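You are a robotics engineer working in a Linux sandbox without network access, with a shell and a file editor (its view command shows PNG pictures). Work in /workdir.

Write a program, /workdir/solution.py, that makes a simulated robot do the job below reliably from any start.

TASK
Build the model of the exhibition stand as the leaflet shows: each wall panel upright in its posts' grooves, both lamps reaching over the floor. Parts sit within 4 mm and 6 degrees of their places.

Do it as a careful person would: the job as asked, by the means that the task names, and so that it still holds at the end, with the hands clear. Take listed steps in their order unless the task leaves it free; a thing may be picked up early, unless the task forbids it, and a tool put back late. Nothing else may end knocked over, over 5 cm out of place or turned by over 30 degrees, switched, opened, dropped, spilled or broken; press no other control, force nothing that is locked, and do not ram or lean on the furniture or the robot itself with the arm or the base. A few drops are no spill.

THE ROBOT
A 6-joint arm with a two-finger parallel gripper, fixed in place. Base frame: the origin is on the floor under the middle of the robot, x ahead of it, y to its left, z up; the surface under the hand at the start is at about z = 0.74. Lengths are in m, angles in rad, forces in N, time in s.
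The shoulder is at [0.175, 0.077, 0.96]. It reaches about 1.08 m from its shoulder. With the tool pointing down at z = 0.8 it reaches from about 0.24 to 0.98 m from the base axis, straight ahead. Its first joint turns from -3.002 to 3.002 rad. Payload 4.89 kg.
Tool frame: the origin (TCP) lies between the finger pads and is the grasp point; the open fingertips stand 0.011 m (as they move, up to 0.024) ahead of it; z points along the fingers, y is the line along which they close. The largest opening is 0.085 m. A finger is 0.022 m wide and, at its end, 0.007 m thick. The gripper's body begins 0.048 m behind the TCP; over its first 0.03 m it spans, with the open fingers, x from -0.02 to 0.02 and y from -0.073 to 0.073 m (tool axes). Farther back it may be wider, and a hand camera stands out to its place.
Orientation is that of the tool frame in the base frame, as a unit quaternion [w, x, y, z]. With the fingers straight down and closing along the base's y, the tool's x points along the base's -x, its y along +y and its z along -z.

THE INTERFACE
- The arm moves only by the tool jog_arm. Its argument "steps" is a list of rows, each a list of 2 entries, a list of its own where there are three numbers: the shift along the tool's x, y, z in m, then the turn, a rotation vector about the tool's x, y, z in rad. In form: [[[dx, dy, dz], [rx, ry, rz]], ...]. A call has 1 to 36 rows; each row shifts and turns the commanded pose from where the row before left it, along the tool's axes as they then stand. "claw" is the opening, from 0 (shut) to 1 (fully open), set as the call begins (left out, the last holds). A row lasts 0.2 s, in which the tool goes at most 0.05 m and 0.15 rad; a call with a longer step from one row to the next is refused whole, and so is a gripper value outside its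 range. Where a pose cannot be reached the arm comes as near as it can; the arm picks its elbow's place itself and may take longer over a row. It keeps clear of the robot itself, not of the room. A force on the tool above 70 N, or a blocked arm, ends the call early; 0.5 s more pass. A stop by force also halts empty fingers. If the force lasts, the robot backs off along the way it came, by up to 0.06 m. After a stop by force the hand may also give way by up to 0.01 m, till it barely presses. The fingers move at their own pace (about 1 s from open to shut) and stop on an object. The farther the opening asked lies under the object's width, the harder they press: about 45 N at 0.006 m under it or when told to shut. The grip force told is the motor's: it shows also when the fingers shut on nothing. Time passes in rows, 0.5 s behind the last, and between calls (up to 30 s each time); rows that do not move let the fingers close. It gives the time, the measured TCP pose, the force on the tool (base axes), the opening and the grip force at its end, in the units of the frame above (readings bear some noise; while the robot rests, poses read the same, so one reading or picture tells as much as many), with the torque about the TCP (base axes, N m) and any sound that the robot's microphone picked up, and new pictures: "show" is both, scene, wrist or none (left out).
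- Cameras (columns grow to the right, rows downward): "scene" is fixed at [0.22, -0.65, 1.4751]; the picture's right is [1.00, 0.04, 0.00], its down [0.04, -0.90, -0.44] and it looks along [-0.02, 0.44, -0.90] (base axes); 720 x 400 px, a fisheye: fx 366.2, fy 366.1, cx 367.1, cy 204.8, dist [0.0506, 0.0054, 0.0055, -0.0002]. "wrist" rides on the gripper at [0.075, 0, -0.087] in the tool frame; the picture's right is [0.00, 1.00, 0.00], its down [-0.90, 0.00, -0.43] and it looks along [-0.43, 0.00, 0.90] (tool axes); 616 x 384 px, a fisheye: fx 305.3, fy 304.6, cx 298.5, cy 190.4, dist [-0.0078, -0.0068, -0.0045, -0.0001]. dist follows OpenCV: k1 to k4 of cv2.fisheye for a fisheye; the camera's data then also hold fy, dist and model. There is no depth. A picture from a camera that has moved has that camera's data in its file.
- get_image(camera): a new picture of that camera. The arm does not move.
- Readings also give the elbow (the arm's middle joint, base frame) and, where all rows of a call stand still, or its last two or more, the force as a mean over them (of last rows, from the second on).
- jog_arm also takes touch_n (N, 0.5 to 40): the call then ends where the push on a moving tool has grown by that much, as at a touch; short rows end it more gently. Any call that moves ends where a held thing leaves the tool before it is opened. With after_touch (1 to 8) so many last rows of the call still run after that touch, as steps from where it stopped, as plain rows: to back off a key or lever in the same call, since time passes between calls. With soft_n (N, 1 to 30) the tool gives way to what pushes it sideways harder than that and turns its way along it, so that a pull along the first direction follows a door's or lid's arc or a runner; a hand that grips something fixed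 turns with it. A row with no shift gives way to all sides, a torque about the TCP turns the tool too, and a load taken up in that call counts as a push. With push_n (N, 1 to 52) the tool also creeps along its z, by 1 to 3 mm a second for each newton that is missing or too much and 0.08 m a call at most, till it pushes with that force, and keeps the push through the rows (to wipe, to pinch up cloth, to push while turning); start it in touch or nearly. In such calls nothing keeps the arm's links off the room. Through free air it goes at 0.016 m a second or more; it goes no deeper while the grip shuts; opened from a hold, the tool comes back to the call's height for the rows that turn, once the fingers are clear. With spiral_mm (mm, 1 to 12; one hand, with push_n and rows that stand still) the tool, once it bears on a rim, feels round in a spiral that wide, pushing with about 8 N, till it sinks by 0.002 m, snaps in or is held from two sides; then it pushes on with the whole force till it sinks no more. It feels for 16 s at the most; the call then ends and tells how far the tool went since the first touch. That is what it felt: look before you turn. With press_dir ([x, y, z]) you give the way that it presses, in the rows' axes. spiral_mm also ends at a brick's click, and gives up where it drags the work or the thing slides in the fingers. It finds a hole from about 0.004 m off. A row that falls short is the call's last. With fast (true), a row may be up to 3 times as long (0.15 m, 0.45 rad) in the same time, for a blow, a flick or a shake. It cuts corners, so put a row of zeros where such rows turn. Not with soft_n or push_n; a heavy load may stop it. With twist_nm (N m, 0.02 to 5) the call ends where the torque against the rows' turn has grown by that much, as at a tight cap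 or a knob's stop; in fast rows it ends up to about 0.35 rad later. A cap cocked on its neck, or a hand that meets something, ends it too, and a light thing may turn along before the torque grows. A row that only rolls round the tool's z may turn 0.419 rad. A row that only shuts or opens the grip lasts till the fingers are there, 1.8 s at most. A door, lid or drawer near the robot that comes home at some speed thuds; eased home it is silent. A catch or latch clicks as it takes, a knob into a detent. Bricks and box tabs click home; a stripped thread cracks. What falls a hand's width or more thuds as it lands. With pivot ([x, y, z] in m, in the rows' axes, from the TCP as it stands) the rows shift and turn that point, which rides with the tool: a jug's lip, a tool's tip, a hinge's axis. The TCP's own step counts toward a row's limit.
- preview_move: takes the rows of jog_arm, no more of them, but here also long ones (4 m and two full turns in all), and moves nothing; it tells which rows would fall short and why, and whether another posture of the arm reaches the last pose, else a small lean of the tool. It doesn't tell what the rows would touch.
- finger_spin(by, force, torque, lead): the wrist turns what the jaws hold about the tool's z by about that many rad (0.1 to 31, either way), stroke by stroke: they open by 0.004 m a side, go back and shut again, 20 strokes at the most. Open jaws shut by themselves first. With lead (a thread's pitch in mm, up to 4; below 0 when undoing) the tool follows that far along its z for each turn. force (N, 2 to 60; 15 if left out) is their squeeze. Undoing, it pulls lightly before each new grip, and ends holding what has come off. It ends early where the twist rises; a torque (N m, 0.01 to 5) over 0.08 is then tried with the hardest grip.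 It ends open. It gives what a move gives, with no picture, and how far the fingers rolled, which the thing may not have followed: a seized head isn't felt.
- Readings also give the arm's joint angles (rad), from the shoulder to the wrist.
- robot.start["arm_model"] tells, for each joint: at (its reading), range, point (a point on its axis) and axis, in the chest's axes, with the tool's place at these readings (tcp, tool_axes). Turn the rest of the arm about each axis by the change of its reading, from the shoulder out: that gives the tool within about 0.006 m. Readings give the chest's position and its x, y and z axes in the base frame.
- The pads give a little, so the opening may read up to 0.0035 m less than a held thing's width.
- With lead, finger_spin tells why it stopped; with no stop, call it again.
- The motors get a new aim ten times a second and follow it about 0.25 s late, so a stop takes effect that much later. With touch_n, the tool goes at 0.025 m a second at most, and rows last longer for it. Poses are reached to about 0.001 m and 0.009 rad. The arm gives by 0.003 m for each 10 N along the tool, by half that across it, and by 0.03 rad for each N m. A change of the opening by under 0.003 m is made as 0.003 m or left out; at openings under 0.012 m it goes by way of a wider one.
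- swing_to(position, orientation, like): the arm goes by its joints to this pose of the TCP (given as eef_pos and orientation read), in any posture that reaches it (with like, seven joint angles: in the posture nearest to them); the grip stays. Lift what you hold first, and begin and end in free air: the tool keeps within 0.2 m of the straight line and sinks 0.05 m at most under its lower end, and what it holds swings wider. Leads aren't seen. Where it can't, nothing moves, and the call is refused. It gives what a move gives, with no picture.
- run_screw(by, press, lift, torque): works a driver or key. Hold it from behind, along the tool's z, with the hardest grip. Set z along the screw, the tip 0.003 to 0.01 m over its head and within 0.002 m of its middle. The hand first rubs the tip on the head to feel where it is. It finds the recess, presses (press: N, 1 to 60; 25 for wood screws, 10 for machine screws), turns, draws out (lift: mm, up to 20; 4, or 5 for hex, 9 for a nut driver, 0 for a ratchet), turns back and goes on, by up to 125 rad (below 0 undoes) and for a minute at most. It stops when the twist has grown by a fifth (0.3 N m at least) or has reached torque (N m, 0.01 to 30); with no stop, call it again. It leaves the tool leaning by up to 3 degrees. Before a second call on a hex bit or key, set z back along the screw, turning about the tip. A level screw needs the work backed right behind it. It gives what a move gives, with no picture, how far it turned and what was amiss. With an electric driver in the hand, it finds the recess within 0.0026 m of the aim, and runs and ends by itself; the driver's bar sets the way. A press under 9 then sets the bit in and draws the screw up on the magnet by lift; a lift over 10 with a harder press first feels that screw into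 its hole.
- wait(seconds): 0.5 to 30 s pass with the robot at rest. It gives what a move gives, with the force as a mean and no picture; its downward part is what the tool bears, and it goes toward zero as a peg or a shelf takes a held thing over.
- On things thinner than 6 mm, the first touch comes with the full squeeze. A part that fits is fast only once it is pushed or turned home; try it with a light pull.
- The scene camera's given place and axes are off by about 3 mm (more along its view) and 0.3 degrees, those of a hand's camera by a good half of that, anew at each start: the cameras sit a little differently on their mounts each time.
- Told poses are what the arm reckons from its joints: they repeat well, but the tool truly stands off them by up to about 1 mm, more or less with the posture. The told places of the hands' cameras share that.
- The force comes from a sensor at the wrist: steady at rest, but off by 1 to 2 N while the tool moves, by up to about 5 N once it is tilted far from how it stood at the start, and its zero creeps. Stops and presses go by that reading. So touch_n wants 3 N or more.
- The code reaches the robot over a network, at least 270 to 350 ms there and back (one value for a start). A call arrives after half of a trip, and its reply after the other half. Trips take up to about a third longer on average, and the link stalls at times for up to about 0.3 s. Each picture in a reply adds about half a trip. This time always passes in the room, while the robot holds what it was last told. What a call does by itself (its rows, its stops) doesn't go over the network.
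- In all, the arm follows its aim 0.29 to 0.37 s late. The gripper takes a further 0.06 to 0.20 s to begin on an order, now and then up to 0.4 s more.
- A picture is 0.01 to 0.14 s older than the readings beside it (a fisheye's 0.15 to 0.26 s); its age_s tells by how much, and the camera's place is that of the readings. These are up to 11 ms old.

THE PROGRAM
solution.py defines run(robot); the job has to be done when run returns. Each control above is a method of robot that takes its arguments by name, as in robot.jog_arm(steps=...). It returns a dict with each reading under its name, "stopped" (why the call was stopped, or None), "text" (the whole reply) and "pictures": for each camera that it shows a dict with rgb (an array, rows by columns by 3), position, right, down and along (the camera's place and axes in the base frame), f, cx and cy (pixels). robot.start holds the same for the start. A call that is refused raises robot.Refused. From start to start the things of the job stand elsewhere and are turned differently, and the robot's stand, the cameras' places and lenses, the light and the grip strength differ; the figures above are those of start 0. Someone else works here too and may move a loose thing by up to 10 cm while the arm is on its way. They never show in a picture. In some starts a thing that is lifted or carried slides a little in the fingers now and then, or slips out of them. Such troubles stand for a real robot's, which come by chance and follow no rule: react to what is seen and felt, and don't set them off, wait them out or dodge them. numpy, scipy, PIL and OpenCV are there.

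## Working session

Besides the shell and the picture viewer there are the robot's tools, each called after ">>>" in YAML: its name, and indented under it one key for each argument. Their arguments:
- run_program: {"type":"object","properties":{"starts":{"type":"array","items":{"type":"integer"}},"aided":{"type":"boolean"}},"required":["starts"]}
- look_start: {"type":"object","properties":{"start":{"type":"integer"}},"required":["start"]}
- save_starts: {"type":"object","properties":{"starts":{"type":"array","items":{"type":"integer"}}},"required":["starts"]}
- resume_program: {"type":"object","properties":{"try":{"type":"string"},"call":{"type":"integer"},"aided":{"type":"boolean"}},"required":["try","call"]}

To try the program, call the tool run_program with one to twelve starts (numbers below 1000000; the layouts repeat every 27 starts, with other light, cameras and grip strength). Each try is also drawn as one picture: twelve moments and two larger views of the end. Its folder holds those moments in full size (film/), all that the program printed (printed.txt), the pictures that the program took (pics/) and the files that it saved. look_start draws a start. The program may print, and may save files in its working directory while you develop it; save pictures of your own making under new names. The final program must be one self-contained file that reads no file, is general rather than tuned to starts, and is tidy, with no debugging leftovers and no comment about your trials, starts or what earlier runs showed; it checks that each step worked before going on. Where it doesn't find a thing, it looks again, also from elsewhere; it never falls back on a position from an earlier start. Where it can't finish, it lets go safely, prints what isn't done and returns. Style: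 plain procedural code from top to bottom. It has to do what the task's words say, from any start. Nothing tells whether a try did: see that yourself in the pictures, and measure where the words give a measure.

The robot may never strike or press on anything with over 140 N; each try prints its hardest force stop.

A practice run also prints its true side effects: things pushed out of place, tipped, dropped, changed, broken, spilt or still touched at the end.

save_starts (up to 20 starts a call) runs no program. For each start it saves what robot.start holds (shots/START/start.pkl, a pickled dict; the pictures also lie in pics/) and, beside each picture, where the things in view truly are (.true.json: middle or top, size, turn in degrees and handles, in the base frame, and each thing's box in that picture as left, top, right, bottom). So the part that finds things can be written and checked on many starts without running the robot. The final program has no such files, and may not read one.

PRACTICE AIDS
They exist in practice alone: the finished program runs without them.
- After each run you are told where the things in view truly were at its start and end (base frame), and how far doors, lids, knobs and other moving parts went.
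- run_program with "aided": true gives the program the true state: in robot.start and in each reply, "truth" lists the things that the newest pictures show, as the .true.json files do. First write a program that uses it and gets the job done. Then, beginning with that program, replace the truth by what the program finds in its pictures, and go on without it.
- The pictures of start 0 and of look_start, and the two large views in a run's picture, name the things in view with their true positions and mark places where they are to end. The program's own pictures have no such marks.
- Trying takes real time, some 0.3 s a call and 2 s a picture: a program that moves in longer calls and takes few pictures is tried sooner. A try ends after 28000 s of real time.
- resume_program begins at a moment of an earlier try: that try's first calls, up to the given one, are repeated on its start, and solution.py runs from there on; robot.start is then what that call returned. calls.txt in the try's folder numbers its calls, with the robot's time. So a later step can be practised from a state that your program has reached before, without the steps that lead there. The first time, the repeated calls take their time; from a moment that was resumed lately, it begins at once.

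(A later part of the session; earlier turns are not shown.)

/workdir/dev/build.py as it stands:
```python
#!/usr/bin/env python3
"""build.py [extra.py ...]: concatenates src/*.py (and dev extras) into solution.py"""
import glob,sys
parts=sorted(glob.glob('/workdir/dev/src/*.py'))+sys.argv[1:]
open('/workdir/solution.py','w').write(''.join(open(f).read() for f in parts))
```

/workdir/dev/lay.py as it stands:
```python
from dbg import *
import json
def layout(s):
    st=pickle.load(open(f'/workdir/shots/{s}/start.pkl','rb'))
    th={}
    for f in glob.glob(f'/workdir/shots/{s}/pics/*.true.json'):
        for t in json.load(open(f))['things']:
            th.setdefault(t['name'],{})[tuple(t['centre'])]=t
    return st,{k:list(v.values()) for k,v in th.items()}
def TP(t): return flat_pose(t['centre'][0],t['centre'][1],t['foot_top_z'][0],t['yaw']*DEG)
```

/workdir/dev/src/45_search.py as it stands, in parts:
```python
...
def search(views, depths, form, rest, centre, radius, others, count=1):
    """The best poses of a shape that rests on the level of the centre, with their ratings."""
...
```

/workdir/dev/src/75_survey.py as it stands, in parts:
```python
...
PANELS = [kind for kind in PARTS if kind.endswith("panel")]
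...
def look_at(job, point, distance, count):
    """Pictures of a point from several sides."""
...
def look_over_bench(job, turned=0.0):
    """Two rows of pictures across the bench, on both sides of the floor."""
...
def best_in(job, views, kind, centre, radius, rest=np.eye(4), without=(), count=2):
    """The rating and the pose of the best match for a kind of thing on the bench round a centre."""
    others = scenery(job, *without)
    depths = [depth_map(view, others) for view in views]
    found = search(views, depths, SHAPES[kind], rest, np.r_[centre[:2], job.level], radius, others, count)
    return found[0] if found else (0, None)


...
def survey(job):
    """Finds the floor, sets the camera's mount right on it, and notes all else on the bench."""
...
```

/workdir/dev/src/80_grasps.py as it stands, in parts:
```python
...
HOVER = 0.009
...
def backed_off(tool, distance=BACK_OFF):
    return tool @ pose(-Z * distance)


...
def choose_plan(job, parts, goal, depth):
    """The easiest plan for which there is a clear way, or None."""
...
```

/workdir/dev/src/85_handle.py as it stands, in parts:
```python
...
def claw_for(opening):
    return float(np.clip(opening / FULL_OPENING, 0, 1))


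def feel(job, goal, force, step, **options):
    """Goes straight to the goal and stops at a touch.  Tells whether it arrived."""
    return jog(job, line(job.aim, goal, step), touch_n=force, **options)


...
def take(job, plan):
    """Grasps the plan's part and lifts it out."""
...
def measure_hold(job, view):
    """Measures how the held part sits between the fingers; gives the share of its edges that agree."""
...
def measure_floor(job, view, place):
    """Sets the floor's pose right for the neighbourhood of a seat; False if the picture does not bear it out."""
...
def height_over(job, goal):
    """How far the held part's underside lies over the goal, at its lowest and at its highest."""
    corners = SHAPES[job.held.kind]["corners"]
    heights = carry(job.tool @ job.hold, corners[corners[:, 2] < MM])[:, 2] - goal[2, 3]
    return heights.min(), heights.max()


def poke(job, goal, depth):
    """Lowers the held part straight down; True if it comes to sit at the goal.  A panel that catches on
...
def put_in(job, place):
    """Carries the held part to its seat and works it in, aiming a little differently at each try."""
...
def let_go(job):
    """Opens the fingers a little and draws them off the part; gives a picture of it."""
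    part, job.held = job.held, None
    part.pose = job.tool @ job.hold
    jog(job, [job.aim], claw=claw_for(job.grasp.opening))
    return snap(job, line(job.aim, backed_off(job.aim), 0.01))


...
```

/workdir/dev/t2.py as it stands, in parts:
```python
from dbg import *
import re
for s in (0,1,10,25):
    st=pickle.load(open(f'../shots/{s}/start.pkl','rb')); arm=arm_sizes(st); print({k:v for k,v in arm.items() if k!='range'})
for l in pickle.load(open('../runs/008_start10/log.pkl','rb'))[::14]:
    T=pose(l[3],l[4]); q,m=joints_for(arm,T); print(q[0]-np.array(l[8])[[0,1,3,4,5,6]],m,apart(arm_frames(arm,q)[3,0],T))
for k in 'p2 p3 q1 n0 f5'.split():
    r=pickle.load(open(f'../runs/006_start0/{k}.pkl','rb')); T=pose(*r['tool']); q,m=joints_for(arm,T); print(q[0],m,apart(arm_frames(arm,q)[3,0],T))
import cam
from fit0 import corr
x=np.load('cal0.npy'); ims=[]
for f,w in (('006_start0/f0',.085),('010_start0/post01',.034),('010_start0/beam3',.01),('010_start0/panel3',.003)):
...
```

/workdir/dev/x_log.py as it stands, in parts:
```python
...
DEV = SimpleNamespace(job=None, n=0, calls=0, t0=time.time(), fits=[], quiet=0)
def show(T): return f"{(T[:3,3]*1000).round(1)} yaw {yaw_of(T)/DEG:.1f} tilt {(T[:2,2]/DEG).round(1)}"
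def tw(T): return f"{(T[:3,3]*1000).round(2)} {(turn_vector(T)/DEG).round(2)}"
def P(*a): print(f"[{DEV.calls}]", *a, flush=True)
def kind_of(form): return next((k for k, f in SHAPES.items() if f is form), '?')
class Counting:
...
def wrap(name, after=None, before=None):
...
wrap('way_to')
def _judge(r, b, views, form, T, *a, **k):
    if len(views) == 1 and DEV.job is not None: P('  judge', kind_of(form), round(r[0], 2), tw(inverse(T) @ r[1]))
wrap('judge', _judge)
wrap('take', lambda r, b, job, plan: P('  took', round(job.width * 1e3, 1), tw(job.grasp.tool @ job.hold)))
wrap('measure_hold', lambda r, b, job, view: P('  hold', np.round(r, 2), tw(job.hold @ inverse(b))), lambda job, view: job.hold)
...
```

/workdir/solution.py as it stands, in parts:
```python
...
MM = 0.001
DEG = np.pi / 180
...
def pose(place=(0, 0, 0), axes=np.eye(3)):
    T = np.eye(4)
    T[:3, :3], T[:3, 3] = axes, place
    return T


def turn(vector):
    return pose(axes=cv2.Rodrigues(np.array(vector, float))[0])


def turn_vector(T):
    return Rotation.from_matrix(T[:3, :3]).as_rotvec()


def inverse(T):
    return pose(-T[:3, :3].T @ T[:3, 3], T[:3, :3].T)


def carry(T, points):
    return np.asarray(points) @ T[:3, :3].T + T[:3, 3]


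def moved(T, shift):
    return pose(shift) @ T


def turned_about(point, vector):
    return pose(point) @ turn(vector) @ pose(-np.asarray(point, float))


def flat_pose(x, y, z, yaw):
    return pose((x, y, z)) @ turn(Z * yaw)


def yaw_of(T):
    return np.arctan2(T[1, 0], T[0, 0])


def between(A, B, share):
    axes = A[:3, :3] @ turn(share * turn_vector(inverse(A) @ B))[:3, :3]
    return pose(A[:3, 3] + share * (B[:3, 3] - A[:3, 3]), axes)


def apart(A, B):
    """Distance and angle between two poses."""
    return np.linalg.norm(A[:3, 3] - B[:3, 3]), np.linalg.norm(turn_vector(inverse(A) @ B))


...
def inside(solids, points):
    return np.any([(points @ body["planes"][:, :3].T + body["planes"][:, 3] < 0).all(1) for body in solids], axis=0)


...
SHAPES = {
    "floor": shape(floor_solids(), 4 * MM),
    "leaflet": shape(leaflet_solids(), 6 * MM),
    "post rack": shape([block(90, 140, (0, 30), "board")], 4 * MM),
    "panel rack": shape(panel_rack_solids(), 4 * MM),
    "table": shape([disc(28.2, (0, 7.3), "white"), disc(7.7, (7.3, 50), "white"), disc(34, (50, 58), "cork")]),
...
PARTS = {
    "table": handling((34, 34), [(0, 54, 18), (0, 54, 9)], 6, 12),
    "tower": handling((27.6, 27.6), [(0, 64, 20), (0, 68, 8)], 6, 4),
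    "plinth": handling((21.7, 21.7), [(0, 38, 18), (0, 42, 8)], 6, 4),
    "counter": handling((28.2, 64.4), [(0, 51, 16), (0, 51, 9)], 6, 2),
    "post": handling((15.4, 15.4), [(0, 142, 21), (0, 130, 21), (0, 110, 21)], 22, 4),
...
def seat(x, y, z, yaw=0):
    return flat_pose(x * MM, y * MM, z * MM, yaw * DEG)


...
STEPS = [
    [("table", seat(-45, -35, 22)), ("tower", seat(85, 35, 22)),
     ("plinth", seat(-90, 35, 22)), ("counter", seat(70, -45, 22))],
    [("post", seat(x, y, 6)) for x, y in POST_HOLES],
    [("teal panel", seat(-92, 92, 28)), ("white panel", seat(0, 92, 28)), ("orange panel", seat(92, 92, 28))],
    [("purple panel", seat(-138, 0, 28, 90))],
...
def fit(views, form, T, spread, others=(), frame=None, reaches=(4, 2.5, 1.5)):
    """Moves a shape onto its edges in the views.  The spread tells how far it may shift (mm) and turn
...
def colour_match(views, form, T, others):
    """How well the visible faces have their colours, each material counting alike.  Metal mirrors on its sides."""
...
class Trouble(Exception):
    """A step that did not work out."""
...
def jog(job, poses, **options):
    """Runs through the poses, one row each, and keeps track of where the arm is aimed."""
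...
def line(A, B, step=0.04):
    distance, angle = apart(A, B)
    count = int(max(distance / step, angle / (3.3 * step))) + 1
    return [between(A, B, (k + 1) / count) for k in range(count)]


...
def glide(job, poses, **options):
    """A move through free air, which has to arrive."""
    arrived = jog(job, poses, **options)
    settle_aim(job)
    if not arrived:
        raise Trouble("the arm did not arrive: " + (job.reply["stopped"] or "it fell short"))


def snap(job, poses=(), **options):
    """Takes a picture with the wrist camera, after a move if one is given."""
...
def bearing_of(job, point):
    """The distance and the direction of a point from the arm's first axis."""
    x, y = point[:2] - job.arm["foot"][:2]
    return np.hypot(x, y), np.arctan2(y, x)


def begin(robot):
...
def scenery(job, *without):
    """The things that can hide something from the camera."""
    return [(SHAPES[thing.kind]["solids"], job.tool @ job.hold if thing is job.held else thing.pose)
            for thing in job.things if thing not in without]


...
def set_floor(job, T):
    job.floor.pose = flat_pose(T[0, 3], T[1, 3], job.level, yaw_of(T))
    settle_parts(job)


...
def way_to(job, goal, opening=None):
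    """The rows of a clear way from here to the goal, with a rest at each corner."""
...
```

```bash
cd /workdir/dev; cat src/75_survey.py src/80_grasps.py
```

```text
# ---------------------------------------------------------------- looking round

PANELS = [kind for kind in PARTS if kind.endswith("panel")]
LOOSE = ["beam", "counter", "tower", "table", "plinth", "lamp", "lamp"]


def look_from(job, goals, count=99):
    """Pictures from the first of these poses to which there is a way."""
    views = []
    for goal in goals:
        if len(views) < count:
            try:
                views.append(snap(job, way_to(job, goal, FULL_OPENING), **({} if job.held else {"claw": 1})))
            except Trouble:
                continue
    return views


def look_at(job, point, distance, count):
    """Pictures of a point from several sides."""
    goals = []
    for side, tilt in ((0, 0.1), (1.2, 0.1), (-1.2, 0.1), (0, 0.55), (0.6, 0.55), (-0.6, 0.55), (0, -0.3), (0, 0.9)):
        T = upright_tool((0, 0, 0), bearing_of(job, point)[1] + side, tilt)
        T = moved(T, point - carry(T @ job.mount, Z * distance))
        if room(job, [T], hand_boxes(FULL_OPENING), obstacles_but(job))[0] > 20 * MM:
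            goals.append(T)
    return look_from(job, goals, count)


def look_over_bench(job, turned=0.0):
    """Two rows of pictures across the bench, on both sides of the floor."""
    radius, bearing = bearing_of(job, job.floor.pose[:3, 3])
    far = np.clip(radius + 0.07, 0.62, 0.79)
    stations = [(radius - 0.17, bearing + side / radius, 1.15) for side in (-0.33, 0, 0.33)]
    stations += [(far, bearing + side / far, 1.09) for side in (0.44, 0.22, 0, -0.22, -0.44)]
    return look_from(job, [upright_tool(polar(job, r, b, z), b + turned) for r, b, z in stations])


def best_in(job, views, kind, centre, radius, rest=np.eye(4), without=(), count=2):
    """The rating and the pose of the best match for a kind of thing on the bench round a centre."""
    others = scenery(job, *without)
    depths = [depth_map(view, others) for view in views]
    found = search(views, depths, SHAPES[kind], rest, np.r_[centre[:2], job.level], radius, others, count)
    return found[0] if found else (0, None)


def find_floor(job):
    """Looks ahead and to both sides till the floor shows."""
    bearing = bearing_of(job, job.tool[:3, 3])[1]
    glide(job, line(job.aim, moved(job.aim, Z * max(1.15 - job.aim[2, 3], 0))), claw=1)
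    for side, radius in itertools.product((0, 0.7, -0.7, 1.4, -1.4, 2.1, -2.1), (0.5, 0.62)):
        for view in look_from(job, [upright_tool(polar(job, radius, bearing + side, 1.2), bearing + side, 0.1)]):
            view["gain"] = bench_gain(view["rgb"])
            rating, T = best_in(job, [view], "floor", carry(view["eye"], Z * 0.55), 0.6)
            if rating > 0.55:
                job.floor = Thing("floor", T)
                job.things.append(job.floor)
                return
    raise Trouble("the floor is not to be seen")


def calibration_views(job):
    """Close pictures of the floor with the hand turned and tilted in several ways."""
    middle = job.floor.pose[:3, 3] * (1, 1, 0) + Z * (job.level + 0.23)
    goals = []
    for side, tilt, back in ((0, 0, 0.05), (0, 0.45, 0.12), (1.57, 0, 0.04), (1.57, -0.5, -0.12),
                             (-1.57, 0, 0.04), (-1.57, -0.5, -0.12), (2.7, 0, 0.04)):
        heading = bearing_of(job, middle)[1] + side
        goals.append(upright_tool(middle - back * turn(Z * heading)[:3, 0], heading, tilt))
    return look_from(job, goals)


def best_nearby(job, views, kind, T):
    """A nearly square rack is easily taken a quarter turn wrong, so it is fitted again from several starts."""
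    guesses = [T @ seat(x, y, 0, yaw) for x, y in ((0, 0), (10, 10), (10, -10), (-10, 10), (-10, -10))
               for yaw in (0, 90)]
    return max((judge(views, SHAPES[kind], T, (4, 4, 1, 0.1, 0.1, 3), scenery(job)) for T in guesses),
               key=lambda found: found[0])


def note_racked_parts(job, views, rack):
    """Notes the posts in their rack's holes, or the panels in the slots where their colours show."""
    if rack.kind == "post rack":
        job.things += [Thing("post", rack.pose @ seat(x, y, 4)) for x, y in POST_RACK_HOLES]
        return
    panels = [Thing("white panel", rack.pose @ seat(0, y, 4)) for y in PANEL_RACK_SLOTS]
    job.things += panels
    match = {(panel, kind): colour_match(views, SHAPES[kind], panel.pose, scenery(job, panel))
             for panel in panels for kind in PANELS}
    order = max(itertools.permutations(PANELS), key=lambda kinds: sum(match[pair] for pair in zip(panels, kinds)))
    for panel, kind in zip(panels, order):
        panel.kind = kind
    for panel in panels:
        panel.pose = fit(views, SHAPES[panel.kind], panel.pose, (2, 1, 1, 2, 0.2, 1), scenery(job, panel),
                         panel.pose)[0]


def survey(job):
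    """Finds the floor, sets the camera's mount right on it, and notes all else on the bench."""
    find_floor(job)
    views = look_over_bench(job)
    job.gain = np.median([bench_gain(view["rgb"]) for view in views], axis=0)
    for view in views:
        view["gain"] = job.gain
    rating, T = best_in(job, views, "floor", job.floor.pose[:3, 3], 0.15, without=[job.floor])
    if rating > 0.4:
        set_floor(job, T)
    floor, correction = calibrate(views + calibration_views(job), job.floor.pose)
    job.mount, job.level = job.mount @ correction, floor[2, 3]
    set_floor(job, floor)
    missing = ["leaflet", "post rack", "panel rack"] + LOOSE
    for turned in (None, 1.2, -1.2):
        if missing and turned:
            views = views[:8] + look_over_bench(job, turned)
        for kind in list(missing):
            rating, T = best_in(job, views, kind, floor[:3, 3], 0.65, count=4 if kind == "leaflet" else 2)
            if kind == "panel rack" and rating:
                rating, T = best_nearby(job, views, kind, T)
            if rating > (0.2 if turned == -1.2 else 0.28):
                missing.remove(kind)
                job.things.append(Thing(kind, T))
                if kind.endswith("rack"):
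                    note_racked_parts(job, views, job.things[-1])
    job.bench_views = views[:8]


def find_again(job, thing):
    """Looks for a thing that is not where it was: first near that place, then all over the bench."""
    gone = [thing] + [part for part in job.things if thing is job.floor and part.seat is not None]
    for radius in (0.15, 0.65):
        centre = (thing if radius < 0.5 else job.floor).pose[:3, 3]
        views = look_at(job, centre, 0.4, 3) if radius < 0.5 else look_over_bench(job)
        if views:
            rating, T = max([judge(views, SHAPES[thing.kind], thing.pose, (3, 3, 1, 2, 2, 5), scenery(job, *gone)),
                             best_in(job, views, thing.kind, centre, radius, without=gone)],
                            key=lambda found: found[0])
            if rating > 0.3:
                thing.pose = T
                set_floor(job, job.floor.pose)
                return
    raise Trouble(f"the {thing.kind} is not to be seen")


# ---------------------------------------------------------------- choosing a grasp

BACK_OFF = 0.05
HOVER = 0.009
CAMERA_PLACE = (0.075, 0, -0.087)
TILTS = (0, 5, 10, 15, 20, 25, 30, 37, 45, 60, -5, -10, -15, -22, -30, -45)


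@functools.lru_cache(maxsize=None)
def grasps_of(kind):
    """Ways to hold a part, as tool poses in the part's frame, the handiest first.
    Jaws that come askew turn a small part square as they shut."""
    how, found = PARTS[kind], []
    headings = max(how.turns, 4)
    for k, tilt, (rank, (x, z, bite)) in itertools.product(range(headings), TILTS, enumerate(how.grips)):
        if how.widths[k % 2] is None:
            continue
        width = how.widths[k % 2] * MM
        tool = upright_tool((x * MM, 0, z * MM), 2 * np.pi * k / headings, tilt * DEG)
        tool = tool @ pose(Z * (bite * MM - fingertip_ahead(width)))
        frames, halves = map(np.array, zip(*hand_boxes(width)[:3]))
        if gaps(tool @ frames, halves, outline_boxes(kind, np.eye(4))).min() < 4 * MM:
            continue
        blind = abs(carry(tool, CAMERA_PLACE)[0]) < how.end
        penalty = (tilt / 25 if tilt >= 0 else 0.5 - tilt / 15) + 0.25 * rank + (width > 0.06) + 2.5 * blind
        found += [SimpleNamespace(tool=tool, taking=turn(Z * skew * DEG) @ tool, width=width, penalty=penalty + extra,
                                  opening=min(width * (1 + abs(skew) / 80) + 2 * gap * MM, FULL_OPENING))
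                  for gap, skew, extra in ((9, 0, 0), (4, 0, 0.8), (4, 20, 4), (4, -20, 4))
                  if skew == 0 or kind in ("tower", "plinth", "lamp")]
    return sorted(found, key=lambda grasp: grasp.penalty)


def strain(job, poses, boxes, obstacles):
    """Nothing where the poses leave room and reach to spare, and infinite where they leave none."""
    joints, reach = joints_for(job.arm, poses)
    gap = clearance(job.arm, joints, boxes, obstacles).min() if reach.min() > 0 else -1
    if gap < 1.5 * MM or np.ptp(joints[:, 5]) > 1:
        return np.inf
    return 3 * max(1 - gap / (7 * MM), 0) + 2 * max(1 - reach.min() / 0.04, 0)


def backed_off(tool, distance=BACK_OFF):
    return tool @ pose(-Z * distance)


def way_out(job, part):
    """The shift that takes a part out of its seat or rack, or off the bench."""
    depth = PARTS[part.kind].depth if part.seat is not None else 0
    for rack in job.things:
        if rack.kind.endswith("rack") and inside(SHAPES[rack.kind]["solids"], (inverse(rack.pose) @ part.pose)[None, :3, 3]):
            depth = job.level + SHAPES[rack.kind]["high"][2] - part.pose[2, 3]
    return part.pose[:3, 2] * (depth + 0.01) if part.pose[2, 2] > 0.98 else Z * 0.02


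def hand_strain(job, grasp, tool, shift, obstacles):
    """The strain of coming to this tool pose with the hand open, and of leaving by the shift with it shut."""
    coming = [backed_off(tool, d) for d in np.linspace(0, BACK_OFF, 4)]
    leaving = [moved(tool, shift * share) for share in np.linspace(0, 1, 4)]
    first = strain(job, leaving, hand_boxes(grasp.width), obstacles)
    return first if first == np.inf else max(first, strain(job, coming, hand_boxes(grasp.opening), obstacles))


def ranked_plans(job, parts, goal, depth):
    """Plans to bring one of the parts to the goal, which lies so deep, from the easiest on."""
    kind, waiting = parts[0].kind, []
    count = PARTS[kind].turns
    spins = [turn(Z * 2 * np.pi * k / count) for k in range(count)]
    around = {part: (obstacles_but(job, part), way_out(job, part)) for part in parts}
    at_goal, strains = obstacles_but(job, *parts), {}
    for grasp in grasps_of(kind):
        while waiting and waiting[0].cost <= grasp.penalty + 0.3:
            yield waiting.pop(0)
        for part, (obstacles, shift) in around.items():
            taking = hand_strain(job, grasp, part.pose @ grasp.taking, shift, obstacles)
            for spin in spins if taking < np.inf else []:
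                tool = goal @ spin @ grasp.tool
                key = (tool.round(5) + 0.0).tobytes(), grasp.opening
                if key not in strains:
                    strains[key] = hand_strain(job, grasp, tool, Z * (depth + HOVER), at_goal)
                rolls = joints_for(job.arm, [part.pose @ grasp.taking, tool])[0][:, 5]
                cost = grasp.penalty + taking + strains[key] + 0.1 * np.abs(rolls).sum()
                if cost < np.inf:
                    waiting.append(SimpleNamespace(part=part, grasp=grasp, spin=spin, cost=cost))
        waiting.sort(key=lambda plan: plan.cost)
    yield from waiting


def choose_plan(job, parts, goal, depth):
    """The easiest plan for which there is a clear way, or None."""
    for plan in itertools.islice(ranked_plans(job, parts, goal, depth), 25):
        part, grasp = plan.part, plan.grasp
        take = part.pose @ grasp.taking
        over = moved(goal @ plan.spin @ grasp.tool, Z * (depth + HOVER))
        boxes = laden_boxes(grasp.width, part.kind, inverse(grasp.tool))
        if (route(job, job.aim, backed_off(take), hand_boxes(grasp.opening), obstacles_but(job))
                and route(job, moved(take, way_out(job, part)), over, boxes, obstacles_but(job, part))
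                and robot_allows(job, arc(job.arm, job.aim, backed_off(take), 0.15) + [take])):
            return plan
    return None
```

```bash
cd /workdir/dev; cat src/85_handle.py; cat dbg.py; cat t14.py
```

```text
# ---------------------------------------------------------------- taking a part

def claw_for(opening):
    return float(np.clip(opening / FULL_OPENING, 0, 1))


def feel(job, goal, force, step, **options):
    """Goes straight to the goal and stops at a touch.  Tells whether it arrived."""
    return jog(job, line(job.aim, goal, step), touch_n=force, **options)


def close_look(job, part, view):
    """The rating and the pose of a part in a close picture."""
    spread = (2, 2, 1, 3, 0.3, 2) if part.kind in PANELS else (3, 3, 1, 0.7, 0.7, 6)
    return judge([view], SHAPES[part.kind], part.pose, spread, scenery(job, part), (10, 6, 3, 1.5), part.pose)


def approach(job, part, grasp):
    """Brings the open fingers before the part and makes sure that it is still there."""
    for least in (0.35, 0.2):
        view = snap(job, way_to(job, backed_off(part.pose @ grasp.taking), grasp.opening), claw=claw_for(grasp.opening))
        rating, T = close_look(job, part, view)
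        if rating > least:
            part.pose = T
            return
        was = part.pose
        find_again(job, part)
        if np.abs(carry(was, SHAPES[part.kind]["corners"]).mean(0)
                  - carry(part.pose, SHAPES[part.kind]["corners"]).mean(0)).max() > 3 * MM:
            break
        part.pose = was
    raise Trouble(f"the {part.kind} was not where it had been")


def take(job, plan):
    """Grasps the plan's part and lifts it out."""
    part, grasp = plan.part, plan.grasp
    approach(job, part, grasp)
    target = part.pose @ grasp.taking
    glide(job, line(job.aim, backed_off(target, BACK_OFF - 0.005)))
    if not feel(job, target, 5, 4 * MM):
        glide(job, line(job.aim, backed_off(target), 0.01))
        raise Trouble(f"the fingers met something on their way to the {part.kind}")
    settle_aim(job)
    jog(job, [job.aim], claw=0)
    if abs(job.width - grasp.width) > min(2.5 * MM, grasp.width / 2):
        jog(job, [job.aim], claw=claw_for(grasp.opening))
        glide(job, line(job.aim, backed_off(target), 0.01))
        raise Trouble(f"the fingers did not get the {part.kind}")
    offset = inverse(target) @ job.tool
    job.held, job.grasp = part, grasp
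    job.hold = inverse(grasp.tool @ pose(offset[:3, 3] * (1, 0, 1)) @ turn(turn_vector(offset) * Y))
    shift, part.seat = way_out(job, part), None
    glide(job, line(job.aim, moved(job.aim, shift), 0.008))


# ---------------------------------------------------------------- measuring a held part and its seat

def likeliest_slide(view, form, T, pinch):
    """The shift and turn between the pads that lays most of a held shape's edges on edges of the picture."""
    points, leverage, _, _ = edge_offsets(view, visible_edges(view, form, T, []), T, 1)
    telling = 1 - (unit(leverage) @ pinch[:3, 1]) ** 2
    chosen = np.argsort(-telling * np.random.default_rng(0).uniform(0.5, 1, len(points)))[:60]
    points, normals = carry(inverse(pinch), points[chosen]), unit(leverage[chosen])
    across = unit(project(view, carry(pinch, points) + 1e-5 * normals) - project(view, carry(pinch, points)))
    shifts = np.array(list(itertools.product(np.arange(-8, 8.1, 0.8), [0], np.arange(-4, 12.1, 0.8)))) * MM
    found = []
    for angle in np.arange(-12, 12.1, 0.4) * DEG:
        pixels = project(view, carry(pinch, carry(turn(Y * angle), points) + shifts[:, None]))
        slope = sum(sample(image, pixels) * across[:, k, None] for k, image in enumerate(slopes(view)))
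        merit = np.minimum(np.linalg.norm(slope, axis=2) / 10, 1) @ unit(telling[chosen] + 0.1) ** 2
        merit -= 0.025 * np.linalg.norm(shifts, axis=1) / MM + 0.012 * abs(angle) / DEG
        found.append((merit.max(), np.r_[shifts[merit.argmax()], Y * angle]))
    return twisted(pinch, max(found, key=lambda pair: pair[0])[1]) @ T


def measure_hold(job, view):
    """Measures how the held part sits between the fingers; gives the share of its edges that agree."""
    form, pinch = SHAPES[job.held.kind], job.tool @ pose(Z * (fingertip_ahead(job.width) - 0.008))
    T = fit([view], form, job.tool @ job.hold, (0.3, 0.6, 0.3, 0.2, 0.1, 0.2), frame=pinch)[0]
    T = likeliest_slide(view, form, T, pinch)
    T, agreement, _ = fit([view], form, T, (1, 0.3, 1, 0.1, 0.7, 0.1), frame=pinch, reaches=(2.5, 1.5, 1.5))
    job.hold = inverse(job.tool) @ T
    return agreement


def measure_floor(job, view, place):
    """Sets the floor's pose right for the neighbourhood of a seat; False if the picture does not bear it out."""
    set_floor(job, job.floor.pose)
    floor, agreement, _ = fit([view], SHAPES["floor"], job.floor.pose, (2, 2, 1, 0.1, 0.1, 0.5),
                              scenery(job, job.floor), pose((job.floor.pose @ place)[:3, 3]), (8, 4, 2.5, 1.5))
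    if agreement > 0.5:
        job.floor.pose = floor
        settle_parts(job)
    return agreement > 0.5


def measure_seat(job, view, kind, place):
    """Where a seat lies in this picture, going by the tops of the posts that are to bear the part."""
    goal, top = job.floor.pose @ place, SHAPES["post"]["high"] * Z
    shifts = []
    for post in job.things:
        if post.kind == "post" and post.seat is not None and place[2, 3] > (FLOOR_TOP - 1) * MM:
            along, across, _ = np.abs((inverse(place) @ post.seat)[:3, 3])
            if along < SHAPES[kind]["high"][0] + 8 * MM and across < 8 * MM:
                T = fit([view], SHAPES["post"], post.pose, (0.6, 0.6, 0.3, 0.2, 0.2, 1), scenery(job, post),
                        post.pose @ pose(top), (2.5, 1.5))[0]
                shifts.append(carry(T, top) - carry(post.pose, top))
    return moved(goal, np.mean(shifts or [Z], axis=0) * (1, 1, 0))


# ---------------------------------------------------------------- putting a part in

def steer(job, wanted):
    """Brings the held part's underside to the wanted pose.  The arm moves by whole millimetres and
    half degrees, so a slight lean has to make up the fractions."""
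    leans = list(itertools.product((0, -1, 1), (0, -1, 1), [0])) if PARTS[job.held.kind].end == 0 else [(0, 0, 0)]
    jog(job, line(job.aim, wanted @ inverse(job.hold), 0.005))
    for attempt in range(6):
        part = job.tool @ job.hold
        twist = turn_vector(wanted @ inverse(part)) / (0.5 * DEG)
        if np.abs((wanted - part)[:2, 3]).max() < (0.25 + 0.05 * attempt) * MM and abs(twist[2]) < 0.6:
            break
        options = []
        for lean in leans:
            T = turned_about(job.tool[:3, 3], (twist.round() + lean) * 0.5 * DEG) @ job.tool
            miss = (wanted - T @ job.hold)[:3, 3] / MM
            cost = np.linalg.norm((miss - miss.round())[:2]) + 0.06 * np.abs(lean).sum()
            options.append((cost, moved(T, (miss.round() + miss) / 2 * MM)))
        cost, T = min(options, key=lambda pair: pair[0])
        jog(job, [moved(T, job.chance.normal(0, MM, 3) * (cost > 0.3) * (1, 1, 0)), T])
    settle_aim(job)


def height_over(job, goal):
    """How far the held part's underside lies over the goal, at its lowest and at its highest."""
    corners = SHAPES[job.held.kind]["corners"]
    heights = carry(job.tool @ job.hold, corners[corners[:, 2] < MM])[:, 2] - goal[2, 3]
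    return heights.min(), heights.max()


def poke(job, goal, depth):
    """Lowers the held part straight down; True if it comes to sit at the goal.  A panel that catches on
    a post turns between the fingers before that can be felt, so its entry is checked in a picture."""
    def lower_to(height, force, step):
        return feel(job, moved(job.aim, Z * (height - height_over(job, goal)[1])), force, step)

    if depth > 0.015 and not lower_to(depth - 4 * MM, 4, MM):
        return False
    if job.held.kind in PANELS:
        measure_hold(job, snap(job))
        if height_over(job, goal)[1] > depth - 2 * MM:
            return False
    if depth > 0.015:
        lower_to(4 * MM, 7, 3 * MM)
    lower_to(-3 * MM, 5 if depth < 0.008 else 8, MM)
    return np.mean(height_over(job, goal)) < 2.5 * MM


def sighting_pose(job, goal, depth):
    """A tool pose just over the goal, and if there is room, so far aside that the part leaves it in view."""
    over = moved(goal, Z * depth) @ inverse(job.hold)
    boxes, obstacles = laden_boxes(job.width, job.held.kind, job.hold), obstacles_but(job, job.held)
    aside = job.chance.choice((-1, 1)) * job.chance.uniform(0.015, 0.02) * (depth > 0.008)
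    for side, height in ((aside, 0.02), (-aside, 0.02), (aside, HOVER), (-aside, HOVER), (0, 0.02), (0, HOVER)):
        T = moved(over, Z * height + side * over[:3, 1])
        if room(job, [T, moved(over, Z * height)], boxes, obstacles).min() > 4 * MM:
            break
    return T


def put_in(job, place):
    """Carries the held part to its seat and works it in, aiming a little differently at each try."""
    part = job.held
    depth = PARTS[part.kind].depth
    for attempt in range(14):
        sight = sighting_pose(job, job.floor.pose @ place, depth)
        if apart(job.aim, sight)[0] > 0.05:
            above = lifts(job, sight, laden_boxes(job.width, part.kind, job.hold), obstacles_but(job, part))
            glide(job, way_to(job, above[min(1, len(above) - 1)]))
        feel(job, sight, 5, 4 * MM)
        view = snap(job)
        measure_hold(job, view)
        if not measure_floor(job, view, place):
            find_again(job, job.floor)
            continue
        goal = measure_seat(job, view, part.kind, place)
        dither = np.r_[job.chance.normal(0, min(0.12 * attempt, 0.7) * MM, 2), 0]
        glide(job, line(job.aim, moved(goal, Z * (depth + HOVER)) @ inverse(job.hold), 0.008))
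        steer(job, moved(goal, Z * (depth + 3 * MM) + dither))
        if poke(job, goal, depth):
            return
        rise = depth + HOVER + 0.02 * PARTS[part.kind].end - height_over(job, goal)[0]
        glide(job, line(job.aim, moved(job.aim, Z * rise), 0.008))
    raise Trouble(f"the {part.kind} does not go in")


def let_go(job):
    """Opens the fingers a little and draws them off the part; gives a picture of it."""
    part, job.held = job.held, None
    part.pose = job.tool @ job.hold
    jog(job, [job.aim], claw=claw_for(job.grasp.opening))
    return snap(job, line(job.aim, backed_off(job.aim), 0.01))


def build_in(job, kind, place):
    parts = [thing for thing in job.things if thing.kind == kind and thing.seat is None]
    if not parts:
        raise Trouble(f"no {kind} has been found")
    plan = choose_plan(job, parts, job.floor.pose @ place, PARTS[kind].depth)
    if plan is None:
        raise Trouble(f"there is no way to bring the {kind} to its place")
    take(job, plan)
    put_in(job, place @ plan.spin)
    view = let_go(job)
    plan.part.seat = place @ plan.spin
    settle_parts(job)
    measure_floor(job, view, plan.part.seat)
    close_look(job, plan.part, view)
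import numpy as np, cv2, pickle, glob, sys
np.set_printoptions(suppress=True,linewidth=180,precision=4)
for f in sorted(glob.glob('/workdir/dev/src/*.py')): exec(compile(open(f).read(),f,'exec'))
def save(im,f='/workdir/dev/m.png'): cv2.imwrite(f,np.ascontiguousarray(im[:,:,::-1]))
def tile(ims,n):
    h=max(i.shape[0] for i in ims);w=max(i.shape[1] for i in ims)
    ims=[np.pad(i,((0,h-i.shape[0]),(0,w-i.shape[1]),(0,0))) for i in ims]
    while len(ims)%n: ims.append(np.zeros_like(ims[0]))
    return np.vstack([np.hstack(ims[i:i+n]) for i in range(0,len(ims),n)])
def surveys():
    for f in sorted(glob.glob('/workdir/runs/01[12]_*/survey.pkl')):
        V,th,arm,m=pickle.load(open(f,'rb'))
        yield int(f.split('start')[1].split('/')[0]),V,{k:list(v.values()) for k,v in th.items()},arm,m
def TP(t): return flat_pose(t['centre'][0],t['centre'][1],t['foot_top_z'][0],t['yaw']*DEG)
def ortho(v,F,z,w=1.3,h=0.9,res=0.002,img=None):
    xs=np.arange(-w/2,w/2,res); ys=np.arange(h/2,-h/2,-res)
    P=np.stack([*np.meshgrid(xs,ys),np.zeros((len(ys),len(xs)))],-1); P=carry(F,P); P[...,2]=z
    return sample(v['rgb'] if img is None else img,project(v,P))
def over(v,items,size=440,zoom=None,at=None,others=(),gam=0.7):
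    """items: list of (shape,T); crop round the first"""
    ps=[project(v,carry(T,visible_edges(v,f,T,others)[:,0])) for f,T in items]
    p=ps[0]
    if len(p)==0 and at is None: return np.zeros((size,size,3),np.uint8)
    if at is not None: mid=project(v,carry(items[0][1],np.array(at)*MM)); z=zoom
    else: mid=(p.min(0)+p.max(0))/2; z=zoom or size/((p.max(0)-p.min(0)).max()+12)
    M=np.array([[z,0,size/2-z*mid[0]],[0,z,size/2-z*mid[1]]])
    im=cv2.warpAffine(v['rgb'],M,(size,size),flags=cv2.INTER_CUBIC)
    im=(255*(im/255)**gam).astype(np.uint8)
    for k,p in enumerate(ps):
        for q in p@M[:,:2].T+M[:,2]: cv2.circle(im,(int(round(q[0])),int(round(q[1]))),1 if z>2.5 else 0,[(255,0,0),(0,255,0),(0,0,255)][k%3],-1)
    return im
def oldview(f,opening=0.085):
    r=pickle.load(open(f'/workdir/runs/{f}.pkl','rb')); c=r['pictures']['wrist']
    st=pickle.load(open('/workdir/shots/0/start.pkl','rb')); T0=pose(st['eef_pos'],Rotation.from_matrix(np.transpose(st['arm_model']['tool_axes'])).as_matrix())
    told=inverse(T0)@camera_pose(st['pictures']['wrist']); x=np.load('/workdir/dev/cal0.npy')
    C=camera_pose(c)
    return dict(rgb=c['rgb'],tool=C@inverse(told),eye=C@pose(x[4:7])@turn(x[7:10]),opening=opening,focal=np.array([c['f'],c['fy']]),centre=np.array([c['cx'],c['cy']]),lens=np.r_[c['dist'][::-1],1.0])
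def show(T): return f"{(T[:3,3]*1000).round(2)} yaw {yaw_of(T)/DEG:.2f} tilt {(T[:2,2]/DEG).round(2)}"
KIND={'model floor':'floor','grooved post':'post','white wall panel':'white panel','orange wall panel':'orange panel','teal wall panel':'teal panel','purple wall panel':'purple panel','model counter':'counter','model plinth':'plinth','model tower':'tower','model table':'table','fascia beam':'beam','model lamp':'lamp'}
def truths(th):
    out=[]
    for k,ts in th.items():
        for t in ts:
            T=TP(t)
            if k=='model lamp': T=T@pose((0,.0148,0))
            if 'panel' in k: T=T@pose((0,0,.06))@turn(X*0.035*0)@pose((0,0,-.06))
            out.append((KIND[k],T))
    return out
def rv(run,n):
    f=glob.glob(f'/workdir/runs/{run}*/v/{n:04d}.pkl')[0]; v=pickle.load(open(f,'rb')); v['rgb']=cv2.imdecode(v['png'],1); return v
def items(v,held_first=True):
    it=[(k,v['tool']@v['hold']) for k,T,h in v['things'] if h]+[(k,T) for k,T,h in v['things'] if not h]
    return it
def overall(v,z=2,it=None,crop=None,gam=0.8,step=1):
    it=items(v) if it is None else it
    im=cv2.resize(v['rgb'],None,fx=z,fy=z,interpolation=cv2.INTER_CUBIC); im=(255*(im/255)**gam).astype(np.uint8)
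    for i,(k,T) in enumerate(it):
        e=visible_edges(v,SHAPES[k],T,[(SHAPES[a]['solids'],U) for a,U in it if U is not T])
        for q in ((project(v,carry(T,e[::step,0]))+0.5)*z-0.5): cv2.circle(im,(int(round(q[0])),int(round(q[1]))),1 if z>2 else 0,(255,0,0) if i==0 else (0,0,255),-1)
    if crop: im=im[crop[1]*z:crop[3]*z,crop[0]*z:crop[2]*z]
    return im
def tw(T): return f"{(T[:3,3]*1000).round(2)} {(turn_vector(T)/DEG).round(2)}"
def scat(x,y,size=260,lim=None,grid=1.0):
    x,y=np.asarray(x),np.asarray(y); lim=lim or max(np.abs(x).max(),np.abs(y).max(),0.5)*1.05
    im=np.full((size,size,3),255,np.uint8); f=lambda a,b:(int((a/lim+1)*size/2),int((1-b/lim)*size/2))
    for g in np.arange(-int(lim/grid),int(lim/grid)+1)*grid:
        c=(120,120,120) if abs(g)<1e-9 else (220,220,220); cv2.line(im,f(g,-lim),f(g,lim),c); cv2.line(im,f(-lim,g),f(lim,g),c)
    for i,(a,b) in enumerate(zip(x,y)): cv2.circle(im,f(a,b),2,(int(255*i/len(x)),0,255-int(255*i/len(x))),-1)
    cv2.rectangle(im,(0,0),(size-1,size-1),(0,0,0)); return im
def closeups(pat):
    for f in sorted(glob.glob(f'/workdir/runs/{pat}/v/*.pkl')):
        v=pickle.load(open(f,'rb'))
        if any(h for k,T,h in v['things']) or v['opening']>0.083: continue
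        best=None
        for k,T,h in v['things']:
            if k in PARTS:
                p=carry(inverse(T),carry(v['tool'],Z*0.06)); F=SHAPES[k]
                d=np.linalg.norm(p-np.clip(p,F['low'],F['high']))
                if best is None or d<best[0]: best=(d,k,T)
        if best and best[0]<0.012:
            v['rgb']=cv2.imdecode(v['png'],1); v['name']=f.split('/')[-3]+':'+f[-8:-4]
            yield v,best[1],best[2],[(SHAPES[k]['solids'],T) for k,T,h in v['things'] if T is not best[2]]
def face_tones(v,form,T,others):
    faces,colours=form['faces'][:1500],form['colours'][:1500]
    points,normals=carry(T,faces[:,0]),faces[:,1]@T[:3,:3].T
    kinds=np.char.add(colours.astype(str),np.where(normals[:,2]>0.4,' top',' side'))
    sight,pixels=points-v['eye'][:3,3],project(v,points)
    shown=in_picture(v,pixels)&((unit(sight)*normals).sum(1)<-0.25)
    shown&=first_hits(v,unit(sight),[(form['solids'],T),*others])>np.linalg.norm(sight,axis=1)
    t=tones(sample(v['rgb'],pixels)*v['gain'])
    return {k:(int((shown&(kinds==k)).sum()),np.median(t[shown&(kinds==k)],0)-tones(np.multiply(PALETTE[k.split()[0]],1 if k.endswith('top') else SHADE))) for k in sorted(set(kinds[shown]))}
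from lay import *
import time
def world(s):
    st,th=layout(s)
    job=SimpleNamespace(arm=arm_sizes(st),level=0.74,held=None,things=[])
    job.aim=upright_tool((0.5,0,1.15),0)
    L=truths(th)
    for k,T in L: job.things.append(Thing(k,T))
    job.floor=[t for t in job.things if t.kind=='floor'][0]
    P=[T for k,T in L if k=='post']
    c=np.mean([T[:3,3] for T in P],0); B=flat_pose(c[0],c[1],0.74,yaw_of(P[0]))
    job.things+=[Thing('post rack',B),Thing('panel rack',B@pose((-.5755,-.0645,0)))]
    Fb=inverse(B)@job.floor.pose
    if s not in (4,22,24): job.things.append(Thing('leaflet',B@pose((-.28,max(.16,Fb[1,3]+.17),0))))
    job.aim=upright_tool(polar(job,0.5,bearing_of(job,job.floor.pose[:3,3])[1],1.15),bearing_of(job,job.floor.pose[:3,3])[1])
    return job,len(P)
import dbg
dbg.robot_allows=lambda *a:True
if __name__=='__main__':
  for s in (map(int,sys.argv[1:]) if len(sys.argv)>1 else range(27)):
    job,n=world(s); t=time.time(); o=[]
    for step in STEPS:
        for kind,S in sorted(step,key=lambda p:-bearing_of(job,(job.floor.pose@p[1])[:3,3])[0]):
            parts=[t_ for t_ in job.things if t_.kind==kind and t_.seat is None]
            if not parts: o.append(kind[:3]+'?'); continue
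            p=choose_plan(job,parts,job.floor.pose@S,PARTS[kind].depth)
            part=p.part if p else parts[0]
            o.append(kind[:3]+(f'{p.cost:.1f}' if p else '-NONE'))
            part.seat=S; part.pose=job.floor.pose@S
    print(s,n,' '.join(o),round(time.time()-t),flush=True)
```

```bash
cd /workdir/dev; python3 - <<'EOF'
import re
def sub(f,a,b):
    s=open(f).read(); assert s.count(a)==1,(f,a,s.count(a)); open(f,'w').write(s.replace(a,b))
def cut(f,name,new):
    s=open(f).read(); m=re.search(r'^def '+name+r'\(.*?(?=^\n\n(def |# ---|@|[A-Z_]+ =)|\Z)',s,re.S|re.M); assert m,name
    open(f,'w').write(s[:m.start()]+new.lstrip('\n')+s[m.end():] if new else s[:m.start()]+s[m.end()+2:])
open('ed.py','w').write('''import re
def sub(f,a,b):
    f='/workdir/dev/'+f; s=open(f).read(); assert s.count(a)==1,(f,a,s.count(a)); open(f,'w').write(s.replace(a,b))
def cut(f,name,new):
    f='/workdir/dev/'+f; s=open(f).read(); m=re.search(r'^def '+name+r'\\(.*?(?=^\\n\\n(def |# ---|@|class |[A-Z_]+ =)|\\Z)',s,re.S|re.M); assert m,name
    open(f,'w').write(s[:m.start()]+new.lstrip('\\n')+s[m.end():] if new else s[:m.start()]+s[m.end()+2:])
''')
EOF
cp -r src /workdir/dev/src_bak_019; cat t26.py | head -30; grep -n "STOPPED\|SOUND" ../runs/019_*/printed.txt | head; sed -n 60,75p ../runs/019_start1/calls.txt | cut -c1-220
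```

```text
from dbg import *
for v,k,T,oth in closeups('019*'):
    if k=='post' or 'panel' in k: continue
    form=SHAPES[k]
    U,a,n=fit([v],form,T,(3,3,1,.7,.7,6),oth,T,(10,6,3,1.5))
    neg=[fit([v],form,T@pose(d),(3,3,1,.7,.7,6),oth,T,(10,6,3,1.5)) for d in ((0,.012,0),(0,-.012,0),(.012,0,0),(-.012,0,0),(.02,0,0),(0,.02,0))]
    print(v['name'],k,'agree',round(a,2),n,'neg',[round(float(b),2) for W,b,m in neg if apart(W,U)[0]>.002],'col',round(colour_match([v],form,U,oth),2))
60 194.9 s jog_arm
61 196.7 s jog_arm
62 198.6 s jog_arm
63 200.0 s jog_arm
64 201.4 s jog_arm
65 202.8 s jog_arm
66 204.2 s jog_arm
67 205.7 s jog_arm
68 207.1 s jog_arm
69 208.5 s jog_arm
70 211.1 s jog_arm
71 212.6 s jog_arm
72 214.2 s jog_arm
73 216.1 s jog_arm
74 218.0 s jog_arm
75 219.4 s jog_arm
```

```bash
cd /workdir/dev; cat > e1.py <<'EOF'
from ed import *
cut('src/85_handle.py','close_look','')
sub('src/75_survey.py','''def note_racked_parts(''','''def confirm(job, thing, views, *without):
    """Fits a thing where it is believed to be; gives the share of its edges that agree, and its pose.
    A panel leans to either side in its rack, so it is fitted from several leans."""
    form, others, T = SHAPES[thing.kind], scenery(job, thing, *without), thing.pose
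    if thing.kind in PANELS and thing.seat is None:
        slot = flat_pose(*carry(T, Z * 0.012), yaw_of(T))
        found = [fit(views, form, slot @ turn(X * lean * DEG) @ pose(-Z * 0.012), (2, 1, 1, 1, 0.3, 1), others, slot,
                     (6, 3, 1.5)) for lean in range(-4, 5)]
        T, agreement, _ = max(found, key=lambda f: f[1] * np.sqrt(colour_match(views, form, f[0], others) + 0.02))
    else:
        T, agreement, _ = fit(views, form, T, (3, 3, 1, 0.7, 0.7, 6), others, T, (10, 6, 3, 1.5))
    return agreement, T


def note_racked_parts(''')
sub('src/75_survey.py','''        panel.pose = fit(views, SHAPES[panel.kind], panel.pose, (2, 1, 1, 2, 0.2, 1), scenery(job, panel),
                         panel.pose)[0]
''','''        panel.pose = confirm(job, panel, views)[1]
''')
cut('src/75_survey.py','find_again','''
def find_again(job, thing):
    """Looks for a thing from several sides: at its place, near that place, then all over the bench."""
    gone = [part for part in job.things if thing is job.floor and part.seat is not None]
    middle = carry(thing.pose, SHAPES[thing.kind]["corners"].mean(0))
    views = look_at(job, middle, 0.35, 3)
    agreement, T = confirm(job, thing, views, *gone) if views else (0, None)
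    if agreement < SURE:
        thing.seat = None
        rating, T = best_in(job, views, thing.kind, middle, 0.15, without=[thing, *gone])
        if rating < 0.3:
            rating, T = best_in(job, look_over_bench(job), thing.kind, job.floor.pose[:3, 3], 0.65,
                                without=[thing, *gone])
        if rating < 0.3:
            raise Trouble(f"the {thing.kind} is not to be seen")
    thing.pose = T
    set_floor(job, job.floor.pose)
''')
sub('src/75_survey.py','''LOOSE = [''','''SURE = 0.55
LOOSE = [''')
sub('src/75_survey.py','''    others = scenery(job, *without)
    depths''','''    if not views:
        return 0, None
    others = scenery(job, *without)
    depths''')
cut('src/85_handle.py','approach','''
def approach(job, part, grasp):
    """Brings the open fingers before the part and makes sure that it is still there."""
    for least in (SURE, 0.35):
        view = snap(job, way_to(job, backed_off(part.pose @ grasp.taking), grasp.opening), claw=claw_for(grasp.opening))
        agreement, T = confirm(job, part, [view])
        if agreement > least:
            part.pose = T
            return
        was = part.pose
        find_again(job, part)
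        if np.abs(carry(was, SHAPES[part.kind]["corners"]).mean(0)
                  - carry(part.pose, SHAPES[part.kind]["corners"]).mean(0)).max() > 3 * MM:
            break
        part.pose = was
    raise Trouble(f"the {part.kind} was not where it had been")
''')
cut('src/85_handle.py','steer','''
def steer(job, wanted):
    """Brings the held part's underside to the wanted pose.  The arm moves by whole millimetres and
    half degrees, so a slight lean has to make up the fractions."""
    leans = list(itertools.product((0, -1, 1), (0, -1, 1), [0])) if PARTS[job.held.kind].end == 0 else [(0, 0, 0)]
    glide(job, line(job.aim, wanted @ inverse(job.hold), 0.008))
    expected = job.tool
    for _ in range(3):
        part = job.tool @ job.hold
        twist = turn_vector(wanted @ inverse(part)) / (0.5 * DEG)
        options = []
        for lean in leans:
            step = turned_about(job.tool[:3, 3], (twist.round() + lean) * 0.5 * DEG)
            miss = (wanted - step @ part)[:3, 3] / MM
            options.append((np.linalg.norm((miss - miss.round())[:2]) + 0.06 * np.abs(lean).sum(),
                            moved(step, miss.round() * MM)))
        left, step = min(options, key=lambda pair: pair[0])
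        if np.linalg.norm((wanted - part)[:2, 3]) / MM < max(left + 0.15, 0.3) and abs(twist[2]) < 0.7:
            break
        aim = step @ between(expected, job.tool, 0.5) @ inverse(expected) @ job.aim
        expected = step @ job.tool
        jog(job, [aim])
''')
sub('src/85_handle.py','''        glide(job, line(job.aim, moved(goal, Z * (depth + HOVER)) @ inverse(job.hold), 0.008))
        steer(job, moved(goal, Z * (depth + 3 * MM) + dither))
        if poke(job, goal, depth):
            return
        rise = depth + HOVER + 0.02 * PARTS[part.kind].end - height_over(job, goal)[0]
        glide(job, line(job.aim, moved(job.aim, Z * rise), 0.008))
    raise''','''        if try_to_seat(job, goal, depth, attempt):
            return
    raise''')
sub('src/85_handle.py','''        dither = np.r_[job.chance.normal(0, min(0.12 * attempt, 0.7) * MM, 2), 0]
''','')
sub('src/85_handle.py','''def sighting_pose(''','''def try_to_seat(job, goal, depth, attempt):
    """One try at the goal, aimed a little differently each time.  After a miss the part is lifted clear again."""
    dither = np.r_[job.chance.normal(0, min(0.12 * attempt, 0.7) * MM, 2), 0]
    glide(job, line(job.aim, moved(goal, Z * (depth + HOVER)) @ inverse(job.hold), 0.008))
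    steer(job, moved(goal, Z * (depth + 3 * MM) + dither))
    if poke(job, goal, depth):
        return True
    rise = depth + HOVER + 0.02 * PARTS[job.held.kind].end - height_over(job, goal)[0]
    glide(job, line(job.aim, moved(job.aim, Z * rise), 0.008))
    return False


def sighting_pose(''')
sub('src/85_handle.py','''and works it in, aiming a little differently at each try."""''','''and works it in."""''')
cut('src/85_handle.py','build_in','''
def set_down(job, goal):
    """Stands the held part on the bench, or back in its rack, and lets go."""
    part, depth = job.held, depth_in_rack(job, goal)
    glide(job, way_to(job, moved(goal, Z * (depth + 0.02)) @ inverse(job.hold)))
    for attempt in range(8):
        measure_hold(job, snap(job))
        if try_to_seat(job, goal, depth, attempt):
            break
    else:
        feel(job, moved(job.aim, -Z * 0.03), 4, 2 * MM)
    let_go(job)
    part.pose = goal


def is_seated(job, part, views):
    """Whether the pictures show a part on its seat."""
    agreement, T = confirm(job, part, views)
    distance, angle = apart(T, part.pose)
    return agreement > SURE and distance < 3 * MM and angle < 4 * DEG


def build_in(job, kind, place):
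    """Takes a part of this kind, puts it on its seat and checks it."""
    parts = [thing for thing in job.things if thing.kind == kind and thing.seat is None]
    if not parts:
        raise Trouble(f"no {kind} has been found")
    plan = choose_plan(job, parts, job.floor.pose @ place, PARTS[kind].depth)
    if plan is None:
        raise Trouble(f"there is no way to bring the {kind} to its place")
    part = plan.part
    take(job, plan)
    put_in(job, place @ plan.spin)
    view = let_go(job)
    part.seat = place @ plan.spin
    measure_floor(job, view, part.seat)
    if not is_seated(job, part, [view]):
        find_again(job, part)
    if part.seat is None:
        raise Trouble(f"the {kind} did not stay in its place")
''')
cut('src/80_grasps.py','way_out','''
def depth_in_rack(job, T):
    """How deep a part with this pose stands in a rack."""
    for rack in job.things:
        form = SHAPES[rack.kind]
        if rack.kind.endswith("rack") and inside(form["solids"], (inverse(rack.pose) @ T)[None, :3, 3]):
            return job.level + form["high"][2] - T[2, 3]
    return 0


def way_out(job, part):
    """The shift that takes a part out of its seat or rack, or off the bench."""
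    depth = depth_in_rack(job, part.pose) if part.seat is None else PARTS[part.kind].depth
    return part.pose[:3, 2] * (depth + 0.01) if part.pose[2, 2] > 0.98 else Z * 0.02
''')
EOF
python3 e1.py
cat > x_run1.py <<'EOF'

def run(robot):
    robot = Counting(robot)
    job = begin(robot)
    survey(job)
    DEV.job = job
    try:
      for step in STEPS:
        for kind, place in sorted(step, key=lambda pair: -bearing_of(job, (job.floor.pose @ pair[1])[:3, 3])[0]):
            for attempt in range(3):
                try:
                    build_in(job, kind, place)
                    break
                except Trouble as e:
                    if job.held:
                        r = robot.jog_arm(steps=[[[0,0,0],[0,0,0]]] * 5, show='both'); P(r['text']); P('truth', r.get('truth'))
                        if r['grip_width'] < job.grasp.width / 2:
                            P('SLIPPED', job.held.kind, 'from', show(job.held.pose), 'at', show(job.tool @ job.hold))
                            job.things.remove(job.held); job.held = None
                            look_at(job, job.tool[:3, 3] * (1, 1, 0) + Z * job.level, 0.35, 3); look_over_bench(job)
                            raise
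                        set_down(job, job.held.pose)
            else:
                raise Trouble('gave up')
      snap(job, way_to(job, moved(job.aim, Z*0.1)))
      end = 'ALL DONE'
    except Trouble as e:
      end = f'FAILED {kind} {e}'
    for k in range(30): print()
    P(end, round(time.time() - DEV.t0))
EOF
python3 - <<'EOF'
from ed import *
s=open('x_log.py').read()
s=s.replace("""def _judge(r, b, views, form, T, *a, **k):
    if len(views) == 1 and DEV.job is not None: P('  judge', kind_of(form), round(r[0], 2), tw(inverse(T) @ r[1]))
wrap('judge', _judge)
""","""wrap('confirm', lambda r, b, job, thing, views, *a: P('  confirm', thing.kind, len(views), round(r[0], 2), tw(inverse(thing.pose) @ r[1])))
""")
open('x_log.py','w').write(s)
EOF
python3 build.py x_log.py x_run1.py; python3 -c "exec(open('/workdir/solution.py').read())"; python3 -m pyflakes ../solution.py 2>&1 | head; timeout 500 python3 t14.py 17 3 7
```

```text
python3.13: No module named pyflakes
17 6 pli0.3 tow0.1 tab0.1 cou? pos3.3 pos0.7 pos0.5 pos0.6 pos1.2 pos0.2 tea-NONE whi-NONE ora-NONE pur-NONE lam2.4 lam? bea1.1 3
3 6 pli0.2 tow0.2 tab0.2 cou0.3 pos2.6 pos0.5 pos1.8 pos0.1 pos0.1 pos0.1 tea2.1 whi1.4 ora0.8 pur0.9 lam? lam? bea1.1 3
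7 6 pli0.3 tow0.3 tab0.0 cou0.2 pos1.8 pos0.0 pos1.7 pos0.1 pos0.1 pos0.1 tea0.3 whi0.3 ora0.3 pur0.8 lam? lam? bea1.3 2
```

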